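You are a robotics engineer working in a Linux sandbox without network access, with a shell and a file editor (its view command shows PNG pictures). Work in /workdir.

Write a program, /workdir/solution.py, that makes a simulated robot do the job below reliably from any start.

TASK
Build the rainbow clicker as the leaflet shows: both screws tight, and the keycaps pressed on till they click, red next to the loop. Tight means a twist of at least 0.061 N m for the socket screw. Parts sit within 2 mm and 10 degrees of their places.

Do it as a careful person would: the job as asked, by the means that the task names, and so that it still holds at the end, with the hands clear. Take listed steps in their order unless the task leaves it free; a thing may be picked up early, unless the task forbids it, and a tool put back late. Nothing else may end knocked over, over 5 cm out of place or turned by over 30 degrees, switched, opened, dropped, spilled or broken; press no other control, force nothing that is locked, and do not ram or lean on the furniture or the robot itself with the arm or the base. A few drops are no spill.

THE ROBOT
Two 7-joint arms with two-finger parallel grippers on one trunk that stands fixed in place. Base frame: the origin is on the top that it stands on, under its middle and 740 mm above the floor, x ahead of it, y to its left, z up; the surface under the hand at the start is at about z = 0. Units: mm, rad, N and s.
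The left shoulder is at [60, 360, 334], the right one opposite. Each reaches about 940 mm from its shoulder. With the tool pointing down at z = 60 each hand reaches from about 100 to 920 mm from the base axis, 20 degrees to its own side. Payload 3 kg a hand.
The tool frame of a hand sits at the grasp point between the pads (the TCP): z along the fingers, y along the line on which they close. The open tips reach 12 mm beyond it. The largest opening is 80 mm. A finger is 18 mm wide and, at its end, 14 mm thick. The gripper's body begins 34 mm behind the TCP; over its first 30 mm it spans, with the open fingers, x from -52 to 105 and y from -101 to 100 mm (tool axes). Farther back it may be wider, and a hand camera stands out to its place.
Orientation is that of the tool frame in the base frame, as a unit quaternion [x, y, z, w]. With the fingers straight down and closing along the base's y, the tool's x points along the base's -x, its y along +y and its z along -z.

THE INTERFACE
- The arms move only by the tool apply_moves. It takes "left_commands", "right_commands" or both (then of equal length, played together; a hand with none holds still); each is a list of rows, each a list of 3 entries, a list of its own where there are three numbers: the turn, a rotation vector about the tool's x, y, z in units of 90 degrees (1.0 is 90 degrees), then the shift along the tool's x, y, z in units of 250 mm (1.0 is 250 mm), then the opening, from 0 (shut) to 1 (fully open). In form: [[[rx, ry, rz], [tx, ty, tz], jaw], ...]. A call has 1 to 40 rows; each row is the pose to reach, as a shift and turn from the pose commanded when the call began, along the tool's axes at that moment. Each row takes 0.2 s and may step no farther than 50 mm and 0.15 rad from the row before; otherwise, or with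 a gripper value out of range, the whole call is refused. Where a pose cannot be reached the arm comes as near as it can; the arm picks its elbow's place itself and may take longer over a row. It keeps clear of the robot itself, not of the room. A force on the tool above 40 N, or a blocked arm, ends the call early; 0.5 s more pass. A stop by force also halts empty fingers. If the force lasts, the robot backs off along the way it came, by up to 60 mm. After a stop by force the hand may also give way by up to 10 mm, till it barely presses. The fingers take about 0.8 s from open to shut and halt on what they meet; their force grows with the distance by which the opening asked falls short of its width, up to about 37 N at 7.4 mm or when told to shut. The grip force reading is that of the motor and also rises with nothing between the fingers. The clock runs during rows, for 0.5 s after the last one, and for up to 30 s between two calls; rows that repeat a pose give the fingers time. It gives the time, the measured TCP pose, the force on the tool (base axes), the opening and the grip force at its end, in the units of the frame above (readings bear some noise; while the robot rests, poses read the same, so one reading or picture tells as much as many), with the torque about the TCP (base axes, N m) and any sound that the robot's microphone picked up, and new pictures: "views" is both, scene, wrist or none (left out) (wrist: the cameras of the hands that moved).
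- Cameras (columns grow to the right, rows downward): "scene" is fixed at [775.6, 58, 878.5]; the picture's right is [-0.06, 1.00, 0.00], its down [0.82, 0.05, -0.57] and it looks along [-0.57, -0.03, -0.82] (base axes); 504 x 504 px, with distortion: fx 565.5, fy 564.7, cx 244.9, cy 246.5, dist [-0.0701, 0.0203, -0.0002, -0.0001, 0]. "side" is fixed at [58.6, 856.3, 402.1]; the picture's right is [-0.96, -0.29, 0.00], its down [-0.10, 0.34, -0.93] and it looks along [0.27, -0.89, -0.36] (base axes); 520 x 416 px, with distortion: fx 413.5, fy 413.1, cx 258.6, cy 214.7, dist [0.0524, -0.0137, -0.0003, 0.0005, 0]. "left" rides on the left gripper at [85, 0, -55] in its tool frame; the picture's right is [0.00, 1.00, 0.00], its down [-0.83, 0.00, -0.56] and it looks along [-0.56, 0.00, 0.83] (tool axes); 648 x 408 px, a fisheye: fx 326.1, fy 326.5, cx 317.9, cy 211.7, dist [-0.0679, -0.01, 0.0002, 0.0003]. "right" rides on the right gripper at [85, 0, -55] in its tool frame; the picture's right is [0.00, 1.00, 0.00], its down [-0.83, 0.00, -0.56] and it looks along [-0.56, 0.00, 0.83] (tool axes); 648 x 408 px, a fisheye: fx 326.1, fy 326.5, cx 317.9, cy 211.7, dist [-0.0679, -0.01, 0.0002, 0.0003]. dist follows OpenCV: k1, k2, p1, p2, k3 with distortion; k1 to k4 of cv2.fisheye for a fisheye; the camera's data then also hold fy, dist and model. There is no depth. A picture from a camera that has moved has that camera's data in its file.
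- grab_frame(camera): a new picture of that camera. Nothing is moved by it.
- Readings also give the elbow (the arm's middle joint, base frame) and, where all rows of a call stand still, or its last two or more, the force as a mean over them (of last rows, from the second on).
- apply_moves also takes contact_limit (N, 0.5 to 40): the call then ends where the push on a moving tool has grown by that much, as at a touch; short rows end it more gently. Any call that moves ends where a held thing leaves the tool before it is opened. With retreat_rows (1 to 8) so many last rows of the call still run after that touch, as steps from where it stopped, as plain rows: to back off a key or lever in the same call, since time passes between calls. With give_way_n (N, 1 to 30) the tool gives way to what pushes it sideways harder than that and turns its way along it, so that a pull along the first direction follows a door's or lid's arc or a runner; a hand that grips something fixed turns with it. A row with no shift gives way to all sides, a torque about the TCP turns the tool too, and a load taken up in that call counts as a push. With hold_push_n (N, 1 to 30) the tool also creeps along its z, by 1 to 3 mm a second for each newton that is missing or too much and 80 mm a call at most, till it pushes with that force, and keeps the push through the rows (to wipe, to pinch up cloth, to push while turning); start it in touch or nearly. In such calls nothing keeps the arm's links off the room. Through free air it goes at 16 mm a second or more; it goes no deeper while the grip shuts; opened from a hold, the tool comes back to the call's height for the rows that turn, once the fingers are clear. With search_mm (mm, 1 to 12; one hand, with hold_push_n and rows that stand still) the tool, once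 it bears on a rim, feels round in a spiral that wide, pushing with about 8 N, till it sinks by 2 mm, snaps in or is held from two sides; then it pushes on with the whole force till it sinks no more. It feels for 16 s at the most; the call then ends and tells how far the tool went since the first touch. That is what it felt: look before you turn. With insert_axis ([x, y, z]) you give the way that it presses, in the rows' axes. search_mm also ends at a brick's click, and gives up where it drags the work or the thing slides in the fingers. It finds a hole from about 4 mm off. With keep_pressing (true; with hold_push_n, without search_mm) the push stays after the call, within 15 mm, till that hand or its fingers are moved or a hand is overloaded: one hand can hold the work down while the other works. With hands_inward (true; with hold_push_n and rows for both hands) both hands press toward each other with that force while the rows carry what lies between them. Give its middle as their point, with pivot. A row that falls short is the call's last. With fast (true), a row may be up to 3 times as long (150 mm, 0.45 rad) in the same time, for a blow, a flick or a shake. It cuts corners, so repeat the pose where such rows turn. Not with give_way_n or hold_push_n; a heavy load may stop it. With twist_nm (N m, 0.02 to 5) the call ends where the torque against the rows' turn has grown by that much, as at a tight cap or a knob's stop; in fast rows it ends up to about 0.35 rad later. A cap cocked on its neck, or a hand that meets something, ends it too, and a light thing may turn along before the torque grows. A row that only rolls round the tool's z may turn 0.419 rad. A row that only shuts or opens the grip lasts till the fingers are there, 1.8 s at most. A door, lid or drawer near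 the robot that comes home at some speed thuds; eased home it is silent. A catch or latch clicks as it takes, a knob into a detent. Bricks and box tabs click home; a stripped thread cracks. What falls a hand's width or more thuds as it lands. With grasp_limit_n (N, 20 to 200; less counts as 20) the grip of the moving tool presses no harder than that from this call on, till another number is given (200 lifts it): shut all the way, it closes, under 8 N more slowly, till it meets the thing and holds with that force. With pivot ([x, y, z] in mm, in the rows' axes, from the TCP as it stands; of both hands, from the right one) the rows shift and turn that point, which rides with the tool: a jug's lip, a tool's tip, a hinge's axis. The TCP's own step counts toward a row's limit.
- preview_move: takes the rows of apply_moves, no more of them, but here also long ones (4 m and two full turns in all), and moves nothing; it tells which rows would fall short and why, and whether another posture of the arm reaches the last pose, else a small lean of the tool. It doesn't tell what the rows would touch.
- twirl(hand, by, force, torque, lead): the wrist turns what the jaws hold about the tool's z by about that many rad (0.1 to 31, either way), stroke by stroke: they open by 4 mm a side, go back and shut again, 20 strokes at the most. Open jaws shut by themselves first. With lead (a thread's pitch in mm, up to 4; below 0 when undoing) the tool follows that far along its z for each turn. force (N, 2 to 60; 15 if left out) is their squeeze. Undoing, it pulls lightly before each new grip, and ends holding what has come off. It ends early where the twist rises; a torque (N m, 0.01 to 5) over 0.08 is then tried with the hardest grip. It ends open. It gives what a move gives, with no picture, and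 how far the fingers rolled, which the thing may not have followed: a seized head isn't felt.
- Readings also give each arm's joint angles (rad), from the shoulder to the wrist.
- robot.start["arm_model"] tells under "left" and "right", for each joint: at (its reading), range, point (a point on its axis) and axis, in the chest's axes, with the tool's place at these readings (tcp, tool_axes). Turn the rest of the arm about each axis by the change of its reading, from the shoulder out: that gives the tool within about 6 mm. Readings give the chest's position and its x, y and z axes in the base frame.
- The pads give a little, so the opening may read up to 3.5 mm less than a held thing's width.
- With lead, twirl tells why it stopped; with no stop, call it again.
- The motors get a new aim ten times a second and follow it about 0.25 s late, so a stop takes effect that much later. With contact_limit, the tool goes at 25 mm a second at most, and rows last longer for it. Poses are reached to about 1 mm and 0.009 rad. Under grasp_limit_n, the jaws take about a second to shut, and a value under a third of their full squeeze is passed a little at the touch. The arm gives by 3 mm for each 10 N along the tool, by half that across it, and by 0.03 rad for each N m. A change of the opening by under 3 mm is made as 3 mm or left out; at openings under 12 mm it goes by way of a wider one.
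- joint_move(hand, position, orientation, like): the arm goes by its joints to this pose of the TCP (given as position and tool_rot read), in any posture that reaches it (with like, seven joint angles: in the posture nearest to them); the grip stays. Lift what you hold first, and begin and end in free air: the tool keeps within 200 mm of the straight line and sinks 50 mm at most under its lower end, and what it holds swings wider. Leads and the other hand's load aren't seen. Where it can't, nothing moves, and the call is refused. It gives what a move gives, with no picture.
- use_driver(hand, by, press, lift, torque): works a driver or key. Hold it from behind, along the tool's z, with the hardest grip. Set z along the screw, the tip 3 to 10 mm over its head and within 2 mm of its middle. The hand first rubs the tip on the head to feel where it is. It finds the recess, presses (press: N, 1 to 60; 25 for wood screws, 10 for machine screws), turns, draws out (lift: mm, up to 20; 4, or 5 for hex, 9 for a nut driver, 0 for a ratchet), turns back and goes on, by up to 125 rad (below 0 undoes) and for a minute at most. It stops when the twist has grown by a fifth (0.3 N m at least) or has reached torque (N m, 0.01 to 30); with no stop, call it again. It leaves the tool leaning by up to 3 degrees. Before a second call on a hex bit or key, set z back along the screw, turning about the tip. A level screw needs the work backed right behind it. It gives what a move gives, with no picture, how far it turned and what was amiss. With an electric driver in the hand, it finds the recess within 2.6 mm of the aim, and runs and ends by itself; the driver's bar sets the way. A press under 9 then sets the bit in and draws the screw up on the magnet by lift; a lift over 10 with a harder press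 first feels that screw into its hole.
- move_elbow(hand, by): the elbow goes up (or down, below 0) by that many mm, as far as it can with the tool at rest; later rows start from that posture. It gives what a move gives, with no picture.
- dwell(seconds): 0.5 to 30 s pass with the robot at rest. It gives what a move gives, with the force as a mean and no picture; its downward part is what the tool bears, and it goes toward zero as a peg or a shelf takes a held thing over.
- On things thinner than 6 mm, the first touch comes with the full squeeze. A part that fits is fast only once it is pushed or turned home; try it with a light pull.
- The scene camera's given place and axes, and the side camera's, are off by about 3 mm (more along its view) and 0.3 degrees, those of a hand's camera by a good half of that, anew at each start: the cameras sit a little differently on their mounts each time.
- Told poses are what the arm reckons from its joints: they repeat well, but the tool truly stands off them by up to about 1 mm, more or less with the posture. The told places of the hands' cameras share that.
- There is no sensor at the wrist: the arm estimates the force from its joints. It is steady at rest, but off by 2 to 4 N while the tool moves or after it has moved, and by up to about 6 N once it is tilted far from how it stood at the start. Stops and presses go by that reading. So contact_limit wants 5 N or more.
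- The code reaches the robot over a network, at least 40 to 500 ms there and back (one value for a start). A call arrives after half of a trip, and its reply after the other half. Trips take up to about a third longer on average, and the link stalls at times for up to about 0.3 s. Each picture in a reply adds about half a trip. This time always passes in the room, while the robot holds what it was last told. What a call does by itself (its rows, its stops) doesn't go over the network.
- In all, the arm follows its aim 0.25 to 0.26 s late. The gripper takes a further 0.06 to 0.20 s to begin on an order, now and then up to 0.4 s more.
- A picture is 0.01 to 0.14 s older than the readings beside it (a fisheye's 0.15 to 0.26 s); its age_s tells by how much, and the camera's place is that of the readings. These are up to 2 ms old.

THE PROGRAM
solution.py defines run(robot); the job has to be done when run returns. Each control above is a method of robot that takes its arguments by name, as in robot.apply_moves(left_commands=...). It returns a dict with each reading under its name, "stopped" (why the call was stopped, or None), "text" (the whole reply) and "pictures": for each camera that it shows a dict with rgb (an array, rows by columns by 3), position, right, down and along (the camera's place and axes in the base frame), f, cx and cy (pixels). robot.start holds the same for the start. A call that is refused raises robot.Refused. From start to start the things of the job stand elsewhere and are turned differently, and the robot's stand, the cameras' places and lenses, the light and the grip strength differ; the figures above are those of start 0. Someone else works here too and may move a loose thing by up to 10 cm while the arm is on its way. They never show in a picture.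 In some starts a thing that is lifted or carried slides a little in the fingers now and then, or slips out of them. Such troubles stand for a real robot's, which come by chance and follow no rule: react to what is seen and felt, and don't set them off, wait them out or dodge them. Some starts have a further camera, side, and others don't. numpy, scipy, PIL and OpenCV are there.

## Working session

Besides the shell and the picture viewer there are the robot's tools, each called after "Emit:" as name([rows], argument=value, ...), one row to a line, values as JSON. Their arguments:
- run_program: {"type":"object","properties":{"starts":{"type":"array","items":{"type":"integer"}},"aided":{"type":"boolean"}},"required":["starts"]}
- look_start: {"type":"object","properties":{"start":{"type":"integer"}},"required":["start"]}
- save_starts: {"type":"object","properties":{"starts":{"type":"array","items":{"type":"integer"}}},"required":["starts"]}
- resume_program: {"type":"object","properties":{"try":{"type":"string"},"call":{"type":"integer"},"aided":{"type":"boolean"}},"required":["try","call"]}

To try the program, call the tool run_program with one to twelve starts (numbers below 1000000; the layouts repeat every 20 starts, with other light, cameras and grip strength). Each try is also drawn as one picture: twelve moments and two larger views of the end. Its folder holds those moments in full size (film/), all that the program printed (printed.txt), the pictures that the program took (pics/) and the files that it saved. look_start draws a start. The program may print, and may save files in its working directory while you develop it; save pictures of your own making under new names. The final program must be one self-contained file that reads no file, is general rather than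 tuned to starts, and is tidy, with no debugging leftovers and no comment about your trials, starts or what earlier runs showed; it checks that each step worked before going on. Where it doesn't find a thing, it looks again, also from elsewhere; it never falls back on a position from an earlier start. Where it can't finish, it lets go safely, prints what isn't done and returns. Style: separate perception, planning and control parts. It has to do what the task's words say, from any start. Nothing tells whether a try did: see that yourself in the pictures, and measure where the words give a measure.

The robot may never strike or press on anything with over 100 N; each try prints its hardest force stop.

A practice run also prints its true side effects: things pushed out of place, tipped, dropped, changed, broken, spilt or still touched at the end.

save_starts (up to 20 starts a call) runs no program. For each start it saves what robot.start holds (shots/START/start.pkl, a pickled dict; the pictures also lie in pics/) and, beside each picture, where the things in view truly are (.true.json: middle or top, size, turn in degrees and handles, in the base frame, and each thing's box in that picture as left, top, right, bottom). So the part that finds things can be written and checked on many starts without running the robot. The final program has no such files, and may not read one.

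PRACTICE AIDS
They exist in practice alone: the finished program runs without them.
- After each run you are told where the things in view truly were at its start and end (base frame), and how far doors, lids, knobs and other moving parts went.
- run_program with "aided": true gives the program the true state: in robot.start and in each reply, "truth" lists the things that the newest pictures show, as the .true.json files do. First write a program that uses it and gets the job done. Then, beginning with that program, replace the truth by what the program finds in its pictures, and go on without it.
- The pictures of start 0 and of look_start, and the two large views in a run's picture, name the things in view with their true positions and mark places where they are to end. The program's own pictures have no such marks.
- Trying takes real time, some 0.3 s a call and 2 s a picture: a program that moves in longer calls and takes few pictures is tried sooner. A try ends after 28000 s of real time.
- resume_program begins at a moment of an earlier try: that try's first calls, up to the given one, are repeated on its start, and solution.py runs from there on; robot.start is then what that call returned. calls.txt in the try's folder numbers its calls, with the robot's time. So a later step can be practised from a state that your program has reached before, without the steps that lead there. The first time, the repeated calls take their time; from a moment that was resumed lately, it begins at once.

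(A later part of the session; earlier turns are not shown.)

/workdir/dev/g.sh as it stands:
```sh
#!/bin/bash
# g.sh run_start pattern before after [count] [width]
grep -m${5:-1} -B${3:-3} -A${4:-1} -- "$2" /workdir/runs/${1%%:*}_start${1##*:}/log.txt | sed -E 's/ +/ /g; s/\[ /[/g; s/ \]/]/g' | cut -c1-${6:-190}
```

```bash
cd /workdir && cat src/5_handling.py src/6_control.py
```

```text
# ======================================================================================
# Planning: looks, grasps and where to put things
# ======================================================================================

RELEASE_TILTS = np.array([0, 15, -15, 30, -29, 44]) * DEG
GRASP_TILTS = np.r_[RELEASE_TILTS, np.array([48, 52, 57]) * DEG]


def stroke_angle(sixths):
    """The turn that takes a screw on by so many sixths of a turn, with the play of the key in its socket."""
    return (60 * sixths + 9) * DEG


def spins(kind):
    """The turns about its own axis under which a part stays the same."""
    return [Pose(R=leaning(angle)) for angle in np.linspace(0, 2 * np.pi, kind.faces or 18, endpoint=False)]


def closing_lines(part, wanted=None):
    """Directions along which the fingers can close on a part, each with a cost and the point to close on."""
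    kind, pose, axis = part.kind, part.pose, part.pose.R[:, 2]
    if kind.faces or (wanted is None and abs(axis[2]) > 0.9):
        across = [(pose @ spin).R[:, 1] for spin in spins(kind)]
    else:
        across = np.outer((1, -1), unit(cross(axis, UP if wanted is None else cross(axis, wanted))))
    return [(0, line, pose(kind.waist)) for line in across] + [(30, sign * axis, part.place) for sign in (1, -1)]


def squeezed(kind, held):
    """A part's pose in the hand once the fingers have centred it and turned it square to them."""
    sideways = np.array([0.0, 1.0, 0.0])
    _, line, point = max(closing_lines(Part(kind, held), sideways), key=lambda entry: entry[1] @ sideways)
    return Pose(point * [1, 0, 1], turn(swing(line, sideways))) @ held.shifted(-point)


def landing(kind, tilt):
    """The cost of letting go of a part at a tilt, with the work that then remains, and the tilt it will rest at."""
    def cost(rest):
        fall = abs(tilt / DEG - rest)
        return (1 if kind.faces else 0.4) * (fall + 2 * max(fall - 25, 0) + 0.7 * abs(rest - kind.rests[0]))

    return min((cost(rest), rest) for rest in kind.rests if rest or kind is not DRIVER)


def release_costs(kind, axis):
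    """For each tilt of the hand, the cost of letting go of a part whose axis lies so in it."""
    return np.array([landing(kind, np.arccos(np.clip(axis @ (np.sin(tilt), 0, -np.cos(tilt)), -1, 1)))[0]
                     for tilt in RELEASE_TILTS])


def stances(part, skews=(0,)):
    """Tool poses that have a part between the pads, each with the cost of taking it so and laying it down."""
    for cost, line, point in closing_lines(part):
        slope, yaw = np.arcsin(np.clip(line[2], -1, 1)), np.arctan2(-line[0], line[1])
        rolls = np.unique(np.round(np.clip(slope, -0.4, 0.4) * np.array([0, 0.5, 1]), 1))
        for skew, roll, tilt in lattice(skews, rolls, GRASP_TILTS):
            askew = np.hypot(skew, slope - roll)
            if askew < 0.85:
                axes = turn(UP * (yaw + skew)) @ turn([roll, 0, 0]) @ tool_axes(0, tilt)
                on_pad = np.array([-11.5 * tilt, 0, FINGERTIP]) - 10 * np.array([-np.sin(tilt), 0, np.cos(tilt)])
                tool = Pose(point - axes @ on_pad, axes)
                gripped = squeezed(part.kind, tool.inverse @ part.pose).R[:, 2]
                yield (cost + 60 * askew + 100 * max(0, askew - 0.5) + 6 * abs(tilt) + 150 * max(0, tilt - 45 * DEG)
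                       + release_costs(part.kind, gripped).min()), tool


class Handling:
    """Works out the options for seeing, taking and putting down parts."""

    def __init__(self, planner):
        self.planner, self.world = planner, planner.world
        self.failures, self.handicaps = [], dict.fromkeys(HANDS, 0)

    def doubt(self, tool):
        """The extra cost of a tool pose that has failed before."""
        return 30 * sum(norm(tool.p - failed.p) < 10 and (tool.R * failed.R).sum() > 2.85 for failed in self.failures)

    def looks(self, point, earlier=(), but=(), tilts=(15, 30, 45, 0, 60, -15)):
        """Options for seeing a point from close by, and from another side than the earlier views."""
        obstacles = self.world.obstacles(but)
        floors = [box.moved(Pose(UP * LITTER)) for box in self.world.floors]
        room, body = Boxes(floors + self.world.obstacles()), hand_body(80)
        obstacles = [box for box in obstacles if box.distance(point) > 3]
        found = []
        for yaw, tilt, far, aside in lattice(np.arange(0, 360, 30), tilts, [1, 1.4, 2], [0, -45, 45]):
            axes = tool_axes(yaw * DEG, tilt * DEG)
            sight = axes @ np.array([-65, aside, 110]) * far
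            pose = Pose(point - sight - axes @ CAMERA_PLACE, axes)
            apart = min([norm(swing(unit(sight), unit(point - view.camera.p))) for view in earlier], default=1)
            slant = norm(swing(unit(sight), -UP))
            cost = 40 * (far - 1) + 90 * ramp(apart, 0.85, 0.2) + 50 * ramp(slant, 0.6, 1.2) + 5 * slant
            if room.gap(body, pose, 12) >= 12:
                found.append((cost + self.doubt(pose), pose))
        eyes = np.reshape([pose(CAMERA_PLACE) for _, pose in found], (-1, 3))
        return [Option(cost + 100 * blind, hand, [pose], 80.0) for hand in HANDS
                for (cost, pose), blind in zip(found, self.world.hidden(point, eyes, obstacles))]

    def overviews(self, hand, yaw, tilt):
        """Options for seeing the case and the top plate together."""
        room, body = self.planner.room(hand), hand_body(80)
        for aside, far, along in lattice([0, -0.3, 0.3], [180, 220, 270], [0, -60, 60]):
            axes = tool_axes(yaw + aside, tilt)
            pose = Pose(self.world.kit([along, 45, 16]) - axes @ (CAMERA_PLACE + far * unit([-1.0, 0, 2])), axes)
            if room.gap(body, pose) > 15:
                yield Option(30 * abs(aside) + 0.2 * far + 0.1 * abs(along), hand, [pose], 80.0)

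    def touches(self, point, hands, opening):
        """Options for setting the fingertips down on a point of the clicker."""
        for hand, quarter in itertools.product(hands, range(4)):
            tool = Pose(point + UP * FINGERTIP, tool_axes(self.world.case.yaw + quarter * np.pi / 2))
            yield Option(10 * (quarter % 2), hand, [tool.shifted(UP * 25), tool], opening)

    def approach(self, part, tool, room, rise=0.0):
        """A way down to a grasp, which may be raised by up to `rise`: cost, poses and opening, or None."""
        across = tool.inverse(part.pose(part.kind.corners))[:, 1]
        span, shut = 2 * np.abs(across).max(), np.ptp(across)
        back = unit(UP - tool.R[:, 1] * tool.R[2, 1])
        least = 0.7 if rise else -0.5
        for play, cost in ((12, 0), (6, 12)):
            if span + play > 80:
                continue
            bodies = [hand_body(round(opening)) for opening in np.linspace(span + play, shut, 3)]
            risen = 0.0
            while risen <= rise:
                grasp = tool.shifted(back * risen)
                gap = min(room.gap(body, grasp, 4) for body in bodies)
                if gap >= least:
                    top = part.pose(part.kind.corners)[:, 2].max()
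                    above = grasp.shifted(back * (top + 26 - grasp.p[2]))
                    if all(room.gap(bodies[0], pose, 1) > 0.5 for pose in between(grasp, above, reach=6)):
                        return cost + 1.5 * risen + 2 * (4 - gap) + self.doubt(grasp), [above, grasp], span + play
                    break
                risen += np.clip(least + 0.05 - gap, 0.3, 3)
        return None

    def final_grasps(self, part, fees):
        """Options for taking a part in a hold in which it is built in. `fees` has the cost of each hand and hold."""
        room = Boxes(self.world.floors + self.world.obstacles([part]))
        for hold in part.kind.holds:
            tools = [part.pose @ spin @ hold.inverse for spin in spins(part.kind)]
            if not part.kind.faces:
                tools = [min(tools, key=lambda tool: tool.R[2, 2])]
            for cost, *way in filter(None, (self.approach(part, tool, room) for tool in tools)):
                yield from (Option(cost + fees[hand, hold] - min(fees.values()), hand, *way)
                            for hand in HANDS if (hand, hold) in fees)

    def interim_grasps(self, part):
        """Options for taking a part in order to lay it down where it is easier to get, the likeliest first.

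        Where there is little room, the part lies toward the pads' edges, or one finger rakes it in.
        """
        room, size = Boxes(self.world.floors + self.world.obstacles([part])), part.kind.width
        shifts = lattice((5.5 + size / 4) * np.array([0, -0.4, 0.4, -0.7, 0.7, -1, 1]), [0, -14, 14, -24, 24], [0])
        extras = 300 / size * (shifts[:, 0] / shifts[:, 0].max()) ** 2 + 2 * np.abs(shifts[:, 1])
        trials = [(cost + extra, tool.shifted(tool.levelled().R @ shift))
                  for cost, tool in stances(part, np.arange(-45, 46, 15) * DEG) for shift, extra in zip(shifts, extras)]
        for cost, tool in sorted(trials, key=lambda trial: trial[0] + self.doubt(trial[1])):
            way = base_gap(tool) > 1.5 and self.approach(part, tool, room, rise=9)
            if not way:
                continue
            extra, poses, opening = way
            overhang = np.abs(poses[1].inverse(part.place) - UP * (FINGERTIP - 9))[[0, 2]].max() - 5.5
            taken = Part(part.kind, None, held=squeezed(part.kind, poses[1].inverse @ part.pose))
            for hand in HANDS:
                if overhang < 0.45 * size and next(self.planner.postures(hand, poses), None) is not None:
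                    fee = min(self.least_cost(self.homings(hand, taken, 0)), 250) if part.kind is DRIVER else 0
                    yield Option(100 + cost + extra + 12 * max(0, overhang) + fee, hand, poses, opening)

    def least_cost(self, options):
        """The cost, with that of the arm's posture, of the best option that can be reached."""
        least = np.inf
        for option in sorted(options, key=lambda option: option.cost):
            if option.cost < least - 5:
                strains = map(self.planner.chains[option.hand].strain, self.planner.postures(option.hand, option.poses))
                least = min(least, option.cost + min(strains, default=np.inf))
        return least

    def fees(self, kind, tasks):
        """What a part's task costs, for each hand and hold that can do it."""
        fees = {(hand, hold): self.least_cost(tasks(hand, Part(kind, None, held=hold))) + self.handicaps[hand] + extra
                for hand in HANDS for hold, extra in zip(kind.holds, (0, 50, 55))}
        return {way: fee for way, fee in fees.items() if fee < np.inf}

    def clearings(self, part, count=10):
        """Level free places to lay a part down, each with a cost."""
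        places = lattice(np.arange(150, 480, 15), np.arange(-360, 361, 15), [0])
        places[:, 2] = self.world.floor(places)
        radius = norm(part.kind.corners - part.kind.middle, axis=1).max()
        room = Boxes(self.world.obstacles([part])).distances(places + 8 * UP).min(1) - radius
        level = np.ptp(self.world.floor(places[:, None] + ring(min(radius, 40) + 16, 0)), axis=1) < 0.1
        costs = norm((places - [350, 0, 0]) * [0.07, 0.02, 0], axis=1) + 0.4 * np.maximum(0, 45 - room)
        costs[~level | (room < 10)] = np.inf
        for _ in range(count):
            best = costs.argmin()
            if costs[best] < np.inf:
                yield costs[best], places[best]
                costs[norm(places - places[best], axis=1) < 60] = np.inf

    def releases(self, hand, part, opening, fees):
        """Options for laying a held part down so that a hand can then take it in its final hold."""
        kind, room = part.kind, self.planner.room(hand)
        body, empty = hand_body(opening + 10, kind, part.held), hand_body(opening + 10)
        costs = release_costs(kind, part.held.R[:, 2]) + 6 * np.abs(RELEASE_TILTS)
        for (cost, place), yaw in itertools.product(self.clearings(part), np.arange(0, 360, 30) * DEG):
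            onward = {}
            for index in np.argsort(costs)[:3]:
                axes = tool_axes(yaw, RELEASE_TILTS[index]) @ part.held.R
                pose = kind.standing(kind.posed(place, axes), place[2] + 0.7)
                tool = pose @ part.held.inverse
                drop = max(0.0, 1.0 - room.gap(empty, tool, 1))
                poses = [tool.shifted(UP * (drop + 30)), tool.shifted(UP * drop)]
                if drop < 10 and min(room.gap(body, step, 1) for step in between(*poses, reach=10)) > 0.3:
                    rest = landing(kind, pose.tilt)[1]
                    if rest not in onward:
                        onward[rest] = self.regrasp_cost(kind, pose, rest, place[2], fees)
                    yield Option(cost + costs[index] + 2 * drop + onward[rest] + self.doubt(poses[1]), hand, poses)

    def regrasp_cost(self, kind, pose, rest, floor, fees):
        """What the next grasp will cost once a part let go in this pose has come to rest at a tilt."""
        heading = np.arctan2(pose.R[1, 2], pose.R[0, 2])
        axes = leaning(heading, rest * DEG)
        if rest % 180 == 0:
            axes = turn(swing(pose.R[:, 2], axes[:, 2])) @ pose.R
        part = Part(kind, kind.standing(kind.posed(pose(kind.middle), axes), floor))
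        if rest == kind.rests[0]:
            return min(self.least_cost(self.final_grasps(part, fees)), 200)
        room, tools = Boxes(self.world.floors + self.world.obstacles()), list(stances(part))
        least = min(cost for cost, _ in tools)
        ways = [(cost - least, self.approach(part, tool, room, rise=9)) for cost, tool in tools if cost < least + 35]
        options = [Option(2 * extra, hand, *way[1:]) for extra, way in ways if way for hand in HANDS]
        return min(self.least_cost(options), 200)

    def placings(self, seat, hover, hand, part):
        """Options for bringing a held part to a seat in the case from that high above it."""
        small = [other for kind in STOCK for other in self.world.loose(kind)]
        room, body = self.planner.room(hand, [part, *small]), hand_body(round(part.kind.width + 8))
        for spin in spins(part.kind):
            tool = self.world.case @ seat @ spin @ part.held.inverse
            poses = [tool.shifted(UP * hover), tool]
            gap = min(room.gap(body, pose, 3) for pose in between(*poses, reach=8))
            crosswise = abs(tool.R[:, 1] @ self.world.case.R[:, 0]) * (part.kind.faces == 4)
            if gap > -0.6:
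                yield Option(25 * crosswise - 3 * gap + self.doubt(tool), hand, poses)

    def homings(self, hand, part, fuss=100):
        """Options for putting the held plate or screwdriver back. It costs `fuss` more if not turned as it was."""
        home, hover = self.world.kit @ Pose(PLATE_REST), 30
        if part.kind is DRIVER:
            home, hover = self.world.holder, HOLDER_HEIGHT + 26
        for option in self.placings(self.world.case.inverse @ home, hover, hand, part):
            option.cost += fuss * (norm(home.twist_to(option.poses[1] @ part.held)[3:]) > 0.1)
            yield option

    def strokes(self, socket, hand, driver):
        """Options for turning a screw: down into its socket, then round clockwise as far as the wrist allows."""
        room, body = self.planner.room(hand, self.world.loose(DRIVER)), hand_body(round(DRIVER.width))
        tip = self.world.case(socket)
        for yaw, steps in lattice(np.arange(0, 360, 15) * DEG, [4, 3, 2, 1]):
            angles = np.linspace(0, stroke_angle(steps), int(steps) + 1)
            poses = [Pose(tip, leaning(yaw - angle)) @ driver.held.inverse for angle in angles]
            if all(base_gap(pose) > 2 and room.gap(body, pose) > 15 for pose in self.planner.onward(poses)):
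                yield Option(130 / steps + self.doubt(poses[0]), hand, [poses[0].shifted(UP * 26)] + poses)


# ======================================================================================
# Control
# ======================================================================================

class Setback(Exception):
    """A step did not work out; it may when tried anew."""
    weight = 1  # how much of the patience for a step it uses up


class Lost(Setback):
    """A part is nowhere to be seen."""
    weight = 5


class NoWay(Setback):
    """The arms cannot get to a pose."""
    weight = 2


class Bump(Setback):
    """An arm has met something on its way."""


class BadHold(Setback):
    """A part does not sit in the fingers as it should."""


class Arm:
    """Commands to one arm, and its newest readings."""

    def __init__(self, robot, hand):
        self.robot, self.hand, self.reply = robot, hand, robot.start
        self.opening = min(80.0, self.width)
        self.load, self.clicks = None, 0
        self.mount, self.gains = np.zeros(6), np.ones(3, np.float32)

    def reading(self, name):
        return np.array(self.reply[f"{self.hand}_{name}"], float)

    @property
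    def pose(self):
        return Pose(self.reading("position"), Rotation.from_quat(self.reading("tool_rot")).as_matrix())

    @property
    def joints(self):
        return self.reading("joint angles")

    @property
    def width(self):
        return float(self.reading("grip_width"))

    @property
    def lowest(self):
        """The height of the fingers' lowest corner."""
        return min(box.points()[:, 2].min() for box in finger_boxes(self.pose, self.width))

    def rows(self, steps):
        """Poses in the frame of the pose last commanded, as rows whose turns run on without a jump."""
        rows, last = [], np.zeros(3)
        for step in steps:
            vector = turn_vector(step.R)
            last = min((vector + k * 2 * np.pi * unit(vector) for k in (0, -1, 1)), key=lambda v: norm(v - last))
            rows.append([(last / (90 * DEG)).tolist(), (step.p / 250).tolist(), self.opening / 80])
        return {f"{self.hand}_commands": rows}

    def play(self, steps, **options):
        self.reply = self.robot.apply_moves(**self.rows(steps), **options)
        self.clicks += any(sound in str(self.reply.get("heard")) for sound in ("snap", "click"))
        return self.reply["stopped"]

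    def run(self, poses, **options):
        """Goes through close poses in free air."""
        origin = self.pose
        while poses:
            steps = [origin.inverse @ pose for pose in poses[:40]]
            steps = list(itertools.takewhile(lambda step: norm(turn_vector(step.R)) < 3, steps))
            stopped = self.play(steps, **options)
            if stopped:
                raise Bump(f"the {self.hand} arm was stopped: {stopped}")
            origin, poses = poses[len(steps) - 1], poses[len(steps):]
        miss = self.pose.twist_to(origin)
        if norm(miss[:3]) > 8 or norm(miss[3:]) > 0.08:
            raise NoWay(f"the {self.hand} arm fell short")

    def follow(self, legs):
        """Goes along legs, resting at the corners; an empty hand turns twice as fast."""
        poses = []
        for leg in legs:
            brisk = self.load is None and norm(leg[-1].p - leg[0].p) < 25 * len(leg)
            poses += poses[-1:] + (leg[::-2][::-1] if brisk else leg)
        self.run(poses, fast=self.load is None)

    def move(self, target, reach=45.0):
        self.run(between(self.pose, target, reach=reach))

    def settle(self, target, tolerance=0.3):
        """Goes to a pose, slowly at the end, and takes out what friction leaves of the error at the load's tip."""
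        way, tip = target.p - self.pose.p, self.load.held.p if self.load else np.zeros(3)
        near = target.shifted(-way * min(1, 3.9 / (norm(way) + 1e-9)))
        self.run(between(self.pose, near, reach=8) + between(near, target, reach=1.4))
        for _ in range(4):
            miss, skew = target(tip) - self.pose(tip), self.pose.twist_to(target)[3:]
            skew *= np.abs(skew) > 0.012
            if np.abs(miss * [1, 1, 0.6]).max() <= tolerance and not skew.any():
                break
            self.play([Pose(tip).nudged(0.7 * np.r_[miss @ self.pose.R, skew]) @ Pose(-tip)])

    def nudge(self, shift, pace=8.0, **options):
        """Shifts the commanded pose, whatever the tool bears on."""
        count = int(norm(shift) / pace) + 1
        return self.play([Pose(shift @ self.pose.R * k / count) for k in range(1, count + 1)], **options)

    def press(self, depth):
        """Pushes down lightly by that much and takes back what the tool did not go."""
        goal = self.pose.p[2] - depth
        if not self.nudge(-UP * depth, pace=max(1.5, depth / 12), contact_limit=20):
            self.ease(goal)

    def ease(self, commanded):
        """Takes the load off a tool that was sent down to a height and did not get there."""
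        stuck = self.pose.p[2] - commanded
        if stuck > 0.9:
            self.nudge(UP * (stuck - 0.6), pace=4.0)

    def press_till_click(self, way):
        """Goes down a short way, then pushes harder and harder, up to about 35 N. Tells whether it clicked."""
        commanded, clicks = self.pose.p[2], self.clicks
        for step in (way + 4, 2.5, 2.5, 2, 1.5, 1.5):
            commanded -= step
            if self.nudge(-UP * step, pace=1.5):
                return self.clicks > clicks
            if self.clicks > clicks or norm(self.reading("contact_force")) > 33:
                break
        self.ease(commanded)
        return self.clicks > clicks

    def spin(self, tip, angles, rises=0.0, **options):
        """Turns the tool clockwise about the upright line through a point of its frame, a row to each angle."""
        down = -UP @ self.pose.R
        steps = [Pose(tip - down * rise, turn(down * angle)) @ Pose(-tip) for angle, rise in np.broadcast(angles, rises)]
        stopped = self.play(steps, fast=True, **options)
        if stopped and "torque" not in stopped:
            raise Bump(f"the {self.hand} arm was stopped: {stopped}")
        return bool(stopped)

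    def turned_from(self, pose):
        """How far the tool is turned clockwise from a pose, as seen from above."""
        return (pose.yaw - self.pose.yaw + 0.5) % (2 * np.pi) - 0.5

    def change_posture(self, target, posture):
        try:
            self.reply = self.robot.joint_move(hand=self.hand, position=target.p.tolist(), like=posture.tolist(),
                                               orientation=Rotation.from_matrix(target.R).as_quat().tolist())
        except self.robot.Refused:
            return False
        if self.reply["stopped"]:
            raise Bump(f"the {self.hand} arm was stopped: {self.reply['stopped']}")
        return True

    def raise_elbow(self):
        with suppress(self.robot.Refused):
            self.reply = self.robot.move_elbow(hand=self.hand, by=150)

    def can_pass(self, poses):
        """Asks the robot whether its own joints and links let the tool through these poses."""
        origin = self.pose.inverse
        steps = [origin @ pose for pose in poses[::-(len(poses) // 20 + 1)][::-1]]
        try:
            reply = self.robot.preview_move(**self.rows(steps))
        except self.robot.Refused:
            return False
        return f"{self.hand} hand would fall short" not in reply

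    def grip(self, opening):
        self.opening = opening
        self.play([BASE])

    def look(self):
        self.play([BASE], views="wrist")
        return self.corrected(View(self.reply["pictures"][self.hand], self.hand, self.pose, self.width))

    def corrected(self, view):
        view.correct(self.mount, self.gains)
        return view


class Pilot:
    """Takes the arms to where the planner's options begin, one arm at a time."""

    def __init__(self, arms, planner, active):
        self.arms, self.planner, self.active = arms, planner, active
        self.latest = []

    def effort(self, option):
        arm, goal = self.arms[option.hand], option.poses[0]
        twist = arm.pose.twist_to(goal)
        return (option.cost + 2 * norm(twist[3:]) + 0.005 * norm(twist[:3])
                + 0.11 * max(0, -SIDE[option.hand] * goal.p[1]) + 10 * (self.active == OTHER[option.hand]))

    def take(self, options, what, limit=np.inf):
        """Goes to the first pose of the best option that can be reached; gives that option and its arm."""
        if self.active and self.planner.chains[self.active].swivel(self.arms[self.active].joints) > 150:
            self.arms[self.active].raise_elbow()
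        order = itertools.count()
        queue = sorted((self.effort(option), next(order), option, None, False)
                       for option in options if self.arms[OTHER[option.hand]].load is None)
        while queue and queue[0][0] < limit:
            cost, _, option, posture, anew = heapq.heappop(queue)
            if posture is None:
                for posture, anew in itertools.product(self.planner.postures(option.hand, option.poses), (0, 1)):
                    extra = self.planner.chains[option.hand].strain(posture) + 12 * anew
                    heapq.heappush(queue, (cost + extra, next(order), option, posture, anew))
                continue
            with suppress(NoWay):
                self.latest = option.poses
                if (not anew or self.change_posture(option, posture)) and self.travel(option, posture):
                    return option, self.arms[option.hand]
        raise NoWay(f"found no way to {what}")

    def clear_fingers(self, arm, opening):
        """Raises an empty hand till its fingers are free to move to another opening."""
        room = self.planner.room(arm.hand)
        bodies = [hand_body(round(width)) for width in np.linspace(arm.width, opening, 4)]
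        for rise in range(0, 121, 15):
            if all(room.gap(body, arm.pose.shifted(UP * rise), 3) >= 3 for body in bodies):
                return rise and arm.nudge(UP * rise, pace=15)

    def plans(self, finder, option, posture):
        arm = self.arms[option.hand]
        if arm.load:
            body = hand_body(arm.width, arm.load.kind, arm.load.held)
        else:
            body = hand_body(option.opening or arm.opening)
            self.clear_fingers(arm, option.opening or arm.opening)
        for route in finder(option, posture, arm.pose, arm.joints, body):
            if self.active == OTHER[option.hand]:
                self.park()
            yield route

    def set_out(self, arm, option, route):
        self.active = option.hand
        if arm.load is None:
            arm.opening = option.opening or arm.opening
        arm.follow(route.legs)
        return all(self.assume(arm, posture) for posture in route.postures)

    def travel(self, option, posture):
        arm = self.arms[option.hand]
        for route in itertools.islice(self.plans(self.planner.routes, option, posture), 3):
            if arm.can_pass(sum(route.legs, []) + self.planner.onward(option.poses)):
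                return self.set_out(arm, option, route)
        return False

    def change_posture(self, option, posture):
        arm = self.arms[option.hand]
        for route in self.plans(self.planner.changes, option, posture):
            if norm(arm.pose.p - route.legs[-1][-1].p) < 10 or arm.can_pass(sum(route.legs, [])):
                return self.set_out(arm, option, route)
        return False

    def assume(self, arm, posture):
        """Takes an arm to a posture in short moves of its joints, which keep to the straight way there."""
        change = np.abs(posture - arm.joints)
        steps = np.linspace(arm.joints, posture, int(change[:6].max() / 0.7) + 2)[1:] if change.max() > 0.08 else []
        return all(arm.change_posture(self.planner.chains[arm.hand].forward(step)[0], step) for step in steps)

    def park(self):
        """Takes the arm that is out back to its side, in its usual posture."""
        if self.active:
            arm, target, usual = self.arms[self.active], parking(self.active), self.planner.usual[self.active]
            try:
                self.take([Option(0, arm.hand, [target])], "park")
            except NoWay:
                raise Setback(f"the {arm.hand} arm cannot get out of the way") from None
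            if np.abs(arm.joints - usual).max() > 0.3:
                arm.change_posture(target, usual)
            self.active = None
```

```bash
cd /workdir && cat dev/hooks.py && cat dev/dv.py && dev/g.sh 037:34 "v75" 12 30 1 200
```

```text
# ---- practice hooks
import pickle, time, sys, traceback
np.set_printoptions(precision=2, suppress=True, linewidth=200)
_log = open('log.txt', 'w'); _S = dict(t=0., n=0, truth=None, t0=time.time(), job=None)
def log(*a): print(f"{_S['t']:6.1f}", *[round(float(x), 2) if isinstance(x, (float, np.floating)) else x for x in a], file=_log, flush=True)
def P(p): return f"{p.p.round(2)} y{p.yaw/DEG:.1f} t{p.tilt/DEG:.1f}" if p else None
def hook(cls, name):
    def deco(f):
        g = getattr(cls, name) if cls else globals()[name]
        w = lambda *a, **k: f(g, *a, **k)
        setattr(cls, name, w) if cls else globals().__setitem__(name, w)
    return deco
@hook(Arm, 'play')
def _(f, s, *a, **k):
    r = f(s, *a, **k); _S['t'] = s.reply['time_s']
    if (r and 'torque' not in r) or s.reply.get('heard'): log('   STOP' if r else '   HEARD', s.hand, r and r.split('hand): ')[-1].split('; the comm')[0], s.reply.get('heard'), s.reading('contact_force'), s.width)
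    return r
@hook(Arm, 'look')
def _(f, s):
    if _S['t'] - _S.get('begun', 1e9) > 520: raise TimeoutError
    v = f(s); v.n = _S['n']; _S['n'] += 1; v.truth = _S['truth'] = s.reply.get('truth'); w = _S['job'].world
    pickle.dump(dict(pic=v.picture, hand=s.hand, p=s.pose.p, R=s.pose.R, width=s.width, mount=s.mount, gains=s.gains, truth=v.truth, t=_S['t'],
                     kit=w and (w.kit.p, w.kit.R), case=w and (w.case.p, w.case.R), q=s.joints, held=s.load and (s.load.kind.name, s.load.held.p, s.load.held.R)), open(f'v{v.n:03d}.pkl', 'wb'))
    return v
@hook(Arm, 'can_pass')
def _(f, s, poses):
    g = s.robot.preview_move; box = []
    class Spy:
        Refused = s.robot.Refused
        def preview_move(_, **k):
            try: box.append(g(**k))
            except Exception as e: box.append(dict(text=repr(e))); raise
            return box[-1]
    real = s.robot; s.robot = Spy()
    try: r = f(s, poses)
    finally: s.robot = real
    if not r: log('   preview no', s.hand, P(poses[-1]), len(poses[::-(len(poses) // 20 + 1)]), box[-1]['text'].split('(', 1)[-1][:90].replace('\n', ' ').replace('the arm would meet the ', ''))
    return r
@hook(Pilot, 'assume')
def _(f, s, arm, q):
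    q0 = arm.joints; r = f(s, arm, q); _S['t'] = arm.reply['time_s']
    if not r or np.abs(arm.joints - q).max() > 0.2: log('   POSTURE', arm.hand, r, q0, q, arm.joints)
    return r
@hook(Pilot, 'change_posture')
def _(f, s, o, q):
    t = _S['t']; r = f(s, o, q)
    if _S['t'] > t + 1: log('   change', r, f"{_S['t'] - t:.0f}s")
    return r
@hook(Pilot, 'take')
def _(f, s, options, what, *x):
    t = time.process_time(); o, a = f(s, options, what, *x); t = time.process_time() - t
    if not what.startswith(('see the kit', 'park', 'see the table')) or t > 3: log('  take', what, o.hand, f'c{o.cost:.0f}', P(o.poses[-1]), a.joints.round(1), f'cpu{t:.1f}')
    return o, a
@hook(Scout, '__init__')
def _(f, s, robot): f(s, robot); _S['job'] = s
_old = Setback.__init__
def _new(s, *a): _old(s, *a); log('SETBACK', *a, f"v{_S['n']-1}")
Setback.__init__ = _new
def T(kind, place):
    nm = {'switch': 'key switch', 'screw': 'socket screw', 'screwdriver': 'hex screwdriver', 'top plate': 'top plate'}.get(kind.name, 'keycap')
    ts = [t for t in _S['truth'] or [] if t['name'] == nm]
    if not ts: return ''
    t = min(ts, key=lambda t: norm(place - t['centre'])); return f"TRUE {(t['centre'] - place).round(1)} y{t['yaw']} t{t['tilt']}"
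def C(kind, pose): return pose(UP * (kind.corners[:, 2].max() + kind.corners[:, 2].min()) / 2)
@hook(None, 'fit_part')
def _(f, views, kind, place, world):
    r = f(views, kind, place, world); log('  fit', kind.name, [v.n for v in views], P(r[0]), f's{r[1]:.2f}', r[2], T(kind, C(kind, r[0]))); return r
@hook(Scout, 'learn_table')
def _(f, s):
    f(s); log('kit', P(s.world.kit), ' '.join(f'{p.kind.name[:3]}{p.place[:2].round()}{p.backing:.2f}' for p in s.world.parts))
_last = {}
@hook(None, 'align')
def _(f, views, shape, pose, *a, **k):
    r = f(views, shape, pose, *a, **k); fr = sys._getframe(2).f_code.co_name
    fr = sys._getframe(3).f_code.co_name if fr == 'refit' else fr
    if fr not in ('fit_part', 'examine', '<listcomp>', 'fit_plate', 'fit_driver'):
        kind = next((k for k in [SWITCH, SCREW, TOP_PLATE, DRIVER] + CAPS if k.shape is shape), None)
        log('   ', fr, f'v{views[-1].n}', 'd', ((r.p - pose.p) @ views[-1].tool.levelled().R), (pose.twist_to(r)[3:] / DEG).round(1), f'ag{agreement(views, shape, r)[0]:.2f} es{edge_share(views, shape, r):.2f}', T(kind, C(kind, r)) if kind else '')
        pickle.dump((views[-1].n, fr, shape.solids, shape.marks, shape.pitch, r.p, r.R), open('fits.pkl', 'ab'))
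    return r
@hook(None, 'fit_driver')
def _(f, v, e):
    r = f(v, e); log('    fit_driver', f'v{v.n}', r and ((r.p - e.p) @ v.tool.levelled().R, (e.twist_to(r)[3:] / DEG).round(1), T(DRIVER, C(DRIVER, r)))); return r
@hook(Arm, 'press')
def _(f, s, depth):
    z = s.pose.p[2]; r = f(s, depth); log('    press', depth, 'went', z - s.pose.p[2], 'to', s.pose.p[2] - _S['job'].world.kit.p[2], s.reading('contact_force'), s.width); return r
@hook(Arm, 'grip')
def _(f, s, o):
    f(s, o)
    if o == 0: log('    grip', s.width, s.reading('contact_force'), s.reading('finger_force'))
KINDS = {k.name: k for k in [SWITCH, SCREW, TOP_PLATE, DRIVER] + CAPS}
def enc(x):
    if isinstance(x, Kind): return ('K', x.name)
    if isinstance(x, (Pose, Box, Part, World)): return ('O', type(x).__name__, {k: enc(v) for k, v in vars(x).items()})
    return [enc(v) for v in x] if isinstance(x, list) else x
def dec(x):
    if isinstance(x, tuple) and x[0] == 'K': return KINDS[x[1]]
    if isinstance(x, tuple) and x[0] == 'O': o = object.__new__(globals()[x[1]]); vars(o).update({k: dec(v) for k, v in x[2].items()}); return o
    return [dec(v) for v in x] if isinstance(x, list) else x
@hook(Job, 'attempt')
def _(f, s, step, **k):
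    n = _S['step'] = _S.get('step', -1) + 1; arg = getattr(step, 'args', [''])[-1]
    _S['t'] = max(a.reply['time_s'] for a in s.arms.values())
    log('STEP', n, getattr(step, 'func', step).__name__, getattr(arg, 'name', arg), f"real {time.time() - _S['t0']:.0f}")
    if s.world: pickle.dump(dict(step=n, t=_S['t'], world=enc(s.world), loop=s.loop_side, active=s.pilot.active, arms={h: (a.mount, a.gains, a.opening, bool(a.load)) for h, a in s.arms.items()}), open(f's{n}.pkl', 'wb'))
    _S['begun'] = _S['t']
    try: return f(s, step, **k)
    except Exception as e:
        log('GIVEUP', repr(e)); _S['begun'] = 1e9; _S['bad'] = _S.get('bad', 0) + 1; print('GIVEUP', n)
        if not isinstance(e, (Setback, TimeoutError)): log(traceback.format_exc())
        if _S['bad'] > 2: raise SystemExit
        for _ in range(3):
            with suppress(Setback):
                s.recover(None)
                if s.loaded: s.put_down(s.loaded)
                break
RESUME = None
@hook(Job, 'steps')
def _(f, s):
    steps = list(f(s))
    if RESUME:
        d = pickle.loads(RESUME[0]); s.world = dec(d['world']); s.loop_side = d['loop']; s.surveys = 1; _S['step'] = d['step'] - 1
        pl = Planner(s.chains, s.world); s.handling, s.pilot = Handling(pl), Pilot(s.arms, pl, d['active'])
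        for h, (m, g, o, l) in d['arms'].items():
            a = s.arms[h]; a.mount, a.gains, a.opening = m, g, o; a.load = next(p for p in s.world.parts if p.held) if l else None
        steps = steps[d['step']:RESUME[1]]
    return steps
@hook(None, 'run')
def _(f, robot):
    try: f(robot)
    except BaseException as e: log(traceback.format_exc()); print('CRASH', repr(e)[:150])
@hook(Scout, 'feel_case')
def _(f, s, hand):
    r = f(s, hand); log('  felt', hand, r, 'case z', s.world.case.p[2]); return r
@hook(None, 'loop_side')
def _(f, views, case):
    log('  loop', [round(edge_share(views, LOOP, case @ Pose([111 * side, 0, 0])), 2) for side in (-1, 1)]); return f(views, case)
@hook(Arm, 'spin')
def _(f, s, tip, angles, **k):
    c = _S['job'].world.case; a = c.inverse(s.pose(tip)); F = s.reading('contact_force'); y = s.pose; t = s.reading('torque')[2]
    r = f(s, tip, angles, **k)
    if 'twist_nm' in k: log('    spin', a.round(1), F[2], '->', c.inverse(s.pose(tip)).round(1), s.reading('contact_force').round(), 'tw', t, s.reading('torque')[2], 'by', s.turned_from(y), 'STOP' * r)
    return r
@hook(Job, 'measure_tip')
def _(f, s, arm, *a):
    h = arm.load.held; f(s, arm, *a); log('    tip', h.p, '->', arm.load.held.p)
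@hook(Arm, 'raise_elbow')
def _(f, s):
    q = s.joints; f(s); log('   elbow', q, s.joints)
@hook(Arm, 'press_till_click')
def _(f, s, way):
    r = f(s, way); log('    click', r, 'at', s.pose.p[2] - _S['job'].world.kit.p[2]); return r
import glob,pickle,sys,time
exec(compile(''.join(open(f).read() for f in sorted(glob.glob('/workdir/src/*.py'))),'sol','exec'))
np.set_printoptions(precision=2,suppress=True,linewidth=170)
def old(f):
    d=pickle.load(open(f,'rb'));v=View(d['pic'],d['hand'],Pose(d['p'],d['R']),d['width']);v.d=d;return v
def save(im,f='/workdir/pics/a.png'): im=np.clip(im,0,255).astype(np.uint8);cv2.imwrite(f,np.ascontiguousarray(im[...,::-1]) if im.ndim==3 else im)
def mont(ims,c):
    ims=list(ims)+[ims[0]*0]*(-len(ims)%c);save(np.vstack([np.hstack(ims[i:i+c]) for i in range(0,len(ims),c)]))
def drawbox(im,v,b,col=(255,0,0)):
    P=b.points()
    for i in range(8):
        for k in (1,2,4):
            if not i&k: cv2.polylines(im,[np.int32(v.project(np.linspace(P[i],P[i|k],12)))],False,col)
def crop(v,c,items=(),r=18,n=240,text='',gain=True):
    uv=v.project(c);h=r*v.scale(c);k=n/(2*h);M=np.float32([[k,0,n/2-k*uv[0]],[0,k,n/2-k*uv[1]]])
    im=cv2.warpAffine(v.rgb,M,(n,n),flags=cv2.INTER_CUBIC)
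    if gain: im=im*min(3,200/np.percentile(im,97))
    im=np.clip(im,0,255).astype(np.uint8)
    for sh,p in items:
        for _,_,px,_ in sh.lines(v,p,sh.hulls(v,p)):
            for q in px: cv2.circle(im,tuple(np.int32(np.round((q-uv)*k+n/2))),1,(255,0,255),-1)
    cv2.putText(im,text,(2,12),0,.42,(255,255,0));return im
def ld(d,n):
    x=pickle.load(open(f'{d}/v{n:03d}.pkl','rb'));v=View(x['pic'],x['hand'],Pose(x['p'],x['R']),x['width']);v.correct(x['mount'],x['gains']);v.d=x;v.n=n;return v
def wld(d,n):
    x=ld(d,n).d;kit=Pose(*x['kit']);cal={}
    for f in sorted(glob.glob(d+'/v*.pkl'))[::-1]:
        y=pickle.load(open(f,'rb'));cal.setdefault(y['hand'],(y['mount'],y['gains']))
        if len(cal)==2:break
    V=[ld(d,k) for k in range(2*len(SURVEY))]
    for v in V:v.correct(*cal[v.hand])
    return World(kit,find_leaflet(V,kit),find_cloths(V,kit)),V
MID={'switch':9.3,'screw':8.5}
```

```bash
cd /workdir && ls runs | tail -14; grep -n "STEP" runs/*_start34/log.txt | tail -20; d=$(ls -d runs/*_start34 | tail -1); awk '/STEP 9/{f=1} f' $d/log.txt | cut -c1-190 | head -70
```

```text
035_start9
036_start6
037_start21
037_start22
037_start26
037_start27
037_start30
037_start32
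037_start33
037_start34
037_start36
037_start37
037_start38
037_start39
1:   0.0 STEP 0 <lambda>  real 0
11: 106.5 STEP 1 build_in switch real 106
24: 155.7 STEP 2 build_in switch real 155
37: 193.9 STEP 3 build_in switch real 192
50: 250.2 STEP 4 build_in switch real 239
65: 304.2 STEP 5 build_in switch real 282
78: 349.0 STEP 6 build_in switch real 328
100: 413.4 STEP 7 build_in top plate real 397
113: 456.5 STEP 8 build_in screw real 449
127: 501.6 STEP 9 build_in screw real 505
164: 638.9 STEP 10 tighten -94.0 real 734
258:1173.2 STEP 11 tighten 94.0 real 1267
293:1505.0 STEP 12 return_driver  real 1615
 501.6 STEP 9 build_in screw real 505
 504.0   take see the screw left c2 [383.49 107.07  44.3 ] y90.0 t165.0 [ 0.5  0.3  0.1  2.5 -0.5  0.5 -0.4] cpu0.0
 507.8   take see the screw left c3 [411.17 150.63  51.36] y-30.0 t180.0 [-0.1  0.3  0.5  2.6 -0.6  0.3 -2.7] cpu0.1
 511.6   take see the screw left c25 [401.59 177.06  54.66] y30.0 t165.0 [-0.3  0.3  0.7  2.6  0.   0.4 -2.3] cpu0.1
 512.5   fit screw [63, 64, 65] [424.99 129.67  -5.38] y1.8 t80.0 s0.54 True TRUE [-0.3  0.1 -0.1] y-178.0 t80
 512.5 SETBACK found no way to take the screw v65
 518.2   take get at the screw left c118 [439.16 130.12   4.91] y-178.2 t180.0 [-0.2  0.5  0.6  2.5 -0.8  0.3  1.2] cpu0.1
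 519.1     pick v66 d [ 0.57 -0.22 -0.  ] [ 1.7  0.  -0.3] ag0.49 es0.74 TRUE [ 0.3  0.1 -0.1] y-178.0 t80
 524.0     press 2.5 went 0.2 to 4.24 [-0.5  2.8  2.6] 20.0
 525.9     grip 7.2 [ 0.2  1.8 -0.4] 34.0
 530.5   take lay the screw down left c12 [334.22  45.    13.16] y-180.0 t180.0 [ 0.1  0.4  0.6  2.6 -0.9  0.3  1.5] cpu0.8
 533.7     press 4 went 4.2 to 12.14 [ 1.2  0.3 -0.3] 7.2
 538.1   take see the screw left c0 [375.13  45.38  42.25] y180.0 t150.0 [-0.3  0.8  0.9  2.3 -0.4  0.9  0.9] cpu0.1
 539.0    elbow [-0.29  0.77  0.91  2.25 -0.39  0.87  0.92] [0.22 0.51 0.44 2.27 0.14 0.83 0.54]
 546.6   take see the screw left c25 [288.8   27.28  62.92] y-60.0 t165.0 [-0.2  0.6  1.1  2.5 -0.8  0.8 -2.6] cpu0.2
 547.5    elbow [-0.21  0.62  1.07  2.46 -0.82  0.85 -2.63] [ 0.47  0.3   0.46  2.51 -0.27  0.64 -3.01]
 551.7   take see the screw left c25 [348.41  86.89  62.92] y-30.0 t165.0 [ 0.3  0.3  0.4  2.6 -0.1  0.6 -2.9] cpu0.1
 552.6   fit screw [67, 68, 69] [320.33  44.58   2.62] y-2.3 t80.0 s0.51 True TRUE [ 0.4 -0.3 -1.1] y-125.0 t80
 554.6   take take the screw left c8 [336.09  43.96  15.87] y-2.3 t150.0 [ 0.3  0.5  0.4  2.4  0.2  0.8 -2.6] cpu0.0
 555.5     pick v70 d [ 0.95 -0.18 -0.  ] [-1.3  0.   0.2] ag0.49 es0.89 TRUE [-0.5 -0.2 -1.1] y-125.0 t80
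 562.9     press 2.5 went 0.7 to 15.04 [-0.5  0.9  4.1] 20.0
 564.9     grip 7.0 [0.4 0.3 0.4] 34.2
 571.0   take bring the screw to its place left c-9 [236.97 -61.42  41.89] y52.6 t130.3 [ 1.4  0.6  0.   2.1 -0.6  1.2 -0.4] cpu0.1
 572.8     fit_hold v71 d [ 0.27  0.02 -0.3 ] [-0.  0. -0.] ag0.64 es0.83 TRUE [-0.1 -0.1  0.5] y-113.0 t1
 572.8     measure_case v71 d [-0.28 -0.16 -0.  ] [ 0.  -0.  -0.1] ag0.57 es0.75 
 581.6     press 6.31 went 1.9 to 42.24 [-2.6 -2.7 12.6] 7.0
 589.6     press 5.21 went 0.7 to 42.34 [-1.9 -1.2  4. ] 7.0
 597.6     press 6.31 went 1.7 to 42.44 [-0.3 -0.8  4.5] 7.0
 605.6     press 5.11 went 0.7 to 42.24 [-1.6 -0.5  4.2] 7.0
 613.4     press 5.51 went 1.3 to 42.04 [-1.2  1.3  4.5] 7.0
 621.0     press 5.81 went 1.1 to 42.54 [-2.3 -2.   5.1] 7.0
 628.2     press 5.91 went 5.2 to 38.54 [-1.6 -0.4  4.3] 7.0
 631.6     sits v72 d [ 0.17  0.54 -0.  ] [ 0.  -0.   3.7] ag0.17 es0.60 
 634.6   take see the screw left c26 [236.08   2.2   88.92] y-0.0 t165.0 [ 0.6  0.2  0.4  2.6  0.3  0.5 -2.4] cpu0.1
 635.4     sits v73 d [-0.23 -0.21  0.  ] [-0.   0.  -1.1] ag0.06 es0.53 
 638.0   take see the screw left c25 [196.17 -37.72  88.92] y-90.0 t165.0 [ 0.8  0.3  0.5  2.5 -0.3  0.7 -3.2] cpu0.1
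 638.9     sits v74 d [ 0.44 -0.45 -0.  ] [ 0.  -0.   3.1] ag0.26 es0.56 
 638.9 STEP 10 tighten -94.0 real 734
 653.9   take see the screwdriver right c3 [ 404.   -176.1   130.36] y180.0 t180.0 [-0.3 -0.1  0.8  2.8  0.1  0.4  0.4] cpu0.1
 657.4   take see the screwdriver right c3 [ 374.   -158.78  130.36] y-60.0 t180.0 [ 0.  -0.1  0.6  2.8  0.1  0.4 -1.6] cpu0.1
 658.3   fit screwdriver [75, 76] [ 375.14 -195.62    0.36] y30.9 t0.0 s-0.03 True TRUE [ 9.9 -5.4 -0. ] y-87.0 t0
 664.5   take see the screwdriver right c1 [ 448.   -275.66   52.31] y90.0 t165.0 [-0.3  0.3  0.5  2.7  0.7  0.2  1.1] cpu0.1
 671.6   take see the screwdriver right c20 [ 443.6  -239.56   62.66] y-30.0 t165.0 [-0.1  0.3  0.3  2.6  0.2  0.5 -2.6] cpu0.1
 678.8   take see the screwdriver right c0 [ 382.41 -236.92   49.99] y120.0 t150.0 [-0.2  0.2  0.4  2.7  0.8  0.6  0.5] cpu0.2
 685.6   take see the screwdriver right c41 [ 355.71 -268.37  106.43] y-30.0 t165.0 [ 0.1 -0.1  0.2  2.9  0.4  0.6 -2.7] cpu0.3
 690.0   take see the screwdriver right c0 [328.   -55.28  49.99] y-90.0 t150.0 [ 0.2  0.5  0.7  2.3 -0.8  1.  -0. ] cpu0.1
 696.1   take see the screwdriver right c25 [ 328.   -105.19   70.66] y90.0 t165.0 [-0.6  0.6  1.2  2.6 -1.1  0.9 -3.1] cpu0.1
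 697.0    elbow [-0.57  0.63  1.25  2.59 -1.11  0.92 -3.09] [ 0.15  0.2   0.6   2.66 -0.58  0.57 -3.43]
 706.4   take see the screwdriver right c0 [ 232.82 -118.1    49.99] y180.0 t150.0 [0.3 0.2 0.5 2.8 0.5 0.6 0.4] cpu0.3
 712.5   take see the screwdriver right c41 [183.71 -47.83 106.43] y30.0 t165.0 [ 0.3 -0.   0.8  2.8  0.3  0.6 -2.8] cpu0.6
 713.4   fit screwdriver [83, 84] [174.38 -60.21   4.14] y83.5 t90.0 s-0.21 True 
 718.0   take see the screwdriver right c0 [196.41 -87.29  41.99] y-120.0 t150.0 [ 0.4  0.3  0.7  2.6 -0.3  0.8  0.3] cpu0.3
 723.3   take see the screwdriver right c41 [205.42 -63.1   98.43] y-0.0 t165.0 [ 0.3 -0.   0.8  2.8  0.5  0.5 -2.5] cpu0.6
 724.2   fit screwdriver [85, 86] [ 181.42 -133.33   -7.64] y51.9 t0.0 s-0.21 True 
 761.0   take see the screwdriver right c0 [196.41 -87.29  41.99] y-120.0 t150.0 [ 0.5  0.3  0.5  2.6 -0.2  0.8  0.2] cpu0.1
 766.3   take see the screwdriver right c41 [205.42 -63.1   98.43] y-0.0 t165.0 [ 0.4 -0.   0.7  2.8  0.5  0.5 -2.5] cpu0.5
 767.1   fit screwdriver [95, 96] [ 181.51 -132.86   -7.64] y23.1 t0.0 s-0.18 True 
 771.5   take see the screwdriver right c0 [196.41 -87.29  41.99] y-120.0 t150.0 [ 0.5  0.3  0.6  2.6 -0.2  0.8  0.2] cpu0.2
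 776.8   take see the screwdriver right c41 [205.42 -63.1   98.43] y-0.0 t165.0 [ 0.4 -0.   0.7  2.8  0.5  0.5 -2.5] cpu0.6
 777.7   fit screwdriver [97, 98] [ 181.15 -133.56   -7.64] y-4.2 t0.0 s-0.20 True 
 782.0   take see the screwdriver right c0 [196.41 -87.29  41.99] y-120.0 t150.0 [ 0.4  0.3  0.6  2.6 -0.2  0.8  0.2] cpu0.2
 787.3   take see the screwdriver right c41 [205.42 -63.1   98.43] y-0.0 t165.0 [ 0.4 -0.   0.7  2.8  0.5  0.5 -2.5] cpu0.6
 788.2   fit screwdriver [99, 100] [ 182.29 -132.39   -7.64] y15.8 t0.0 s-0.17 True 
 792.6   take see the screwdriver right c0 [196.41 -87.29  41.99] y-120.0 t150.0 [ 0.4  0.3  0.6  2.6 -0.2  0.8  0.2] cpu0.2
 797.8   take see the screwdriver right c41 [205.42 -63.1   98.43] y-0.0 t165.0 [ 0.4 -0.   0.7  2.8  0.5  0.5 -2.5] cpu0.6
 798.7   fit screwdriver [101, 102] [ 181.1  -133.72   -7.64] y41.5 t0.0 s-0.20 True 
 803.1   take see the screwdriver right c0 [196.41 -87.29  41.99] y-120.0 t150.0 [ 0.4  0.3  0.6  2.6 -0.3  0.8  0.2] cpu0.2
 808.5   take see the screwdriver right c41 [205.42 -63.1   98.43] y-0.0 t165.0 [ 0.3 -0.   0.8  2.8  0.5  0.5 -2.5] cpu0.6
 809.4   fit screwdriver [103, 104] [ 181.39 -123.04   -7.64] y2.2 t0.0 s-0.19 True 
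 813.7   take see the screwdriver right c0 [196.41 -87.29  41.99] y-120.0 t150.0 [ 0.4  0.3  0.6  2.6 -0.3  0.8  0.2] cpu0.2
```

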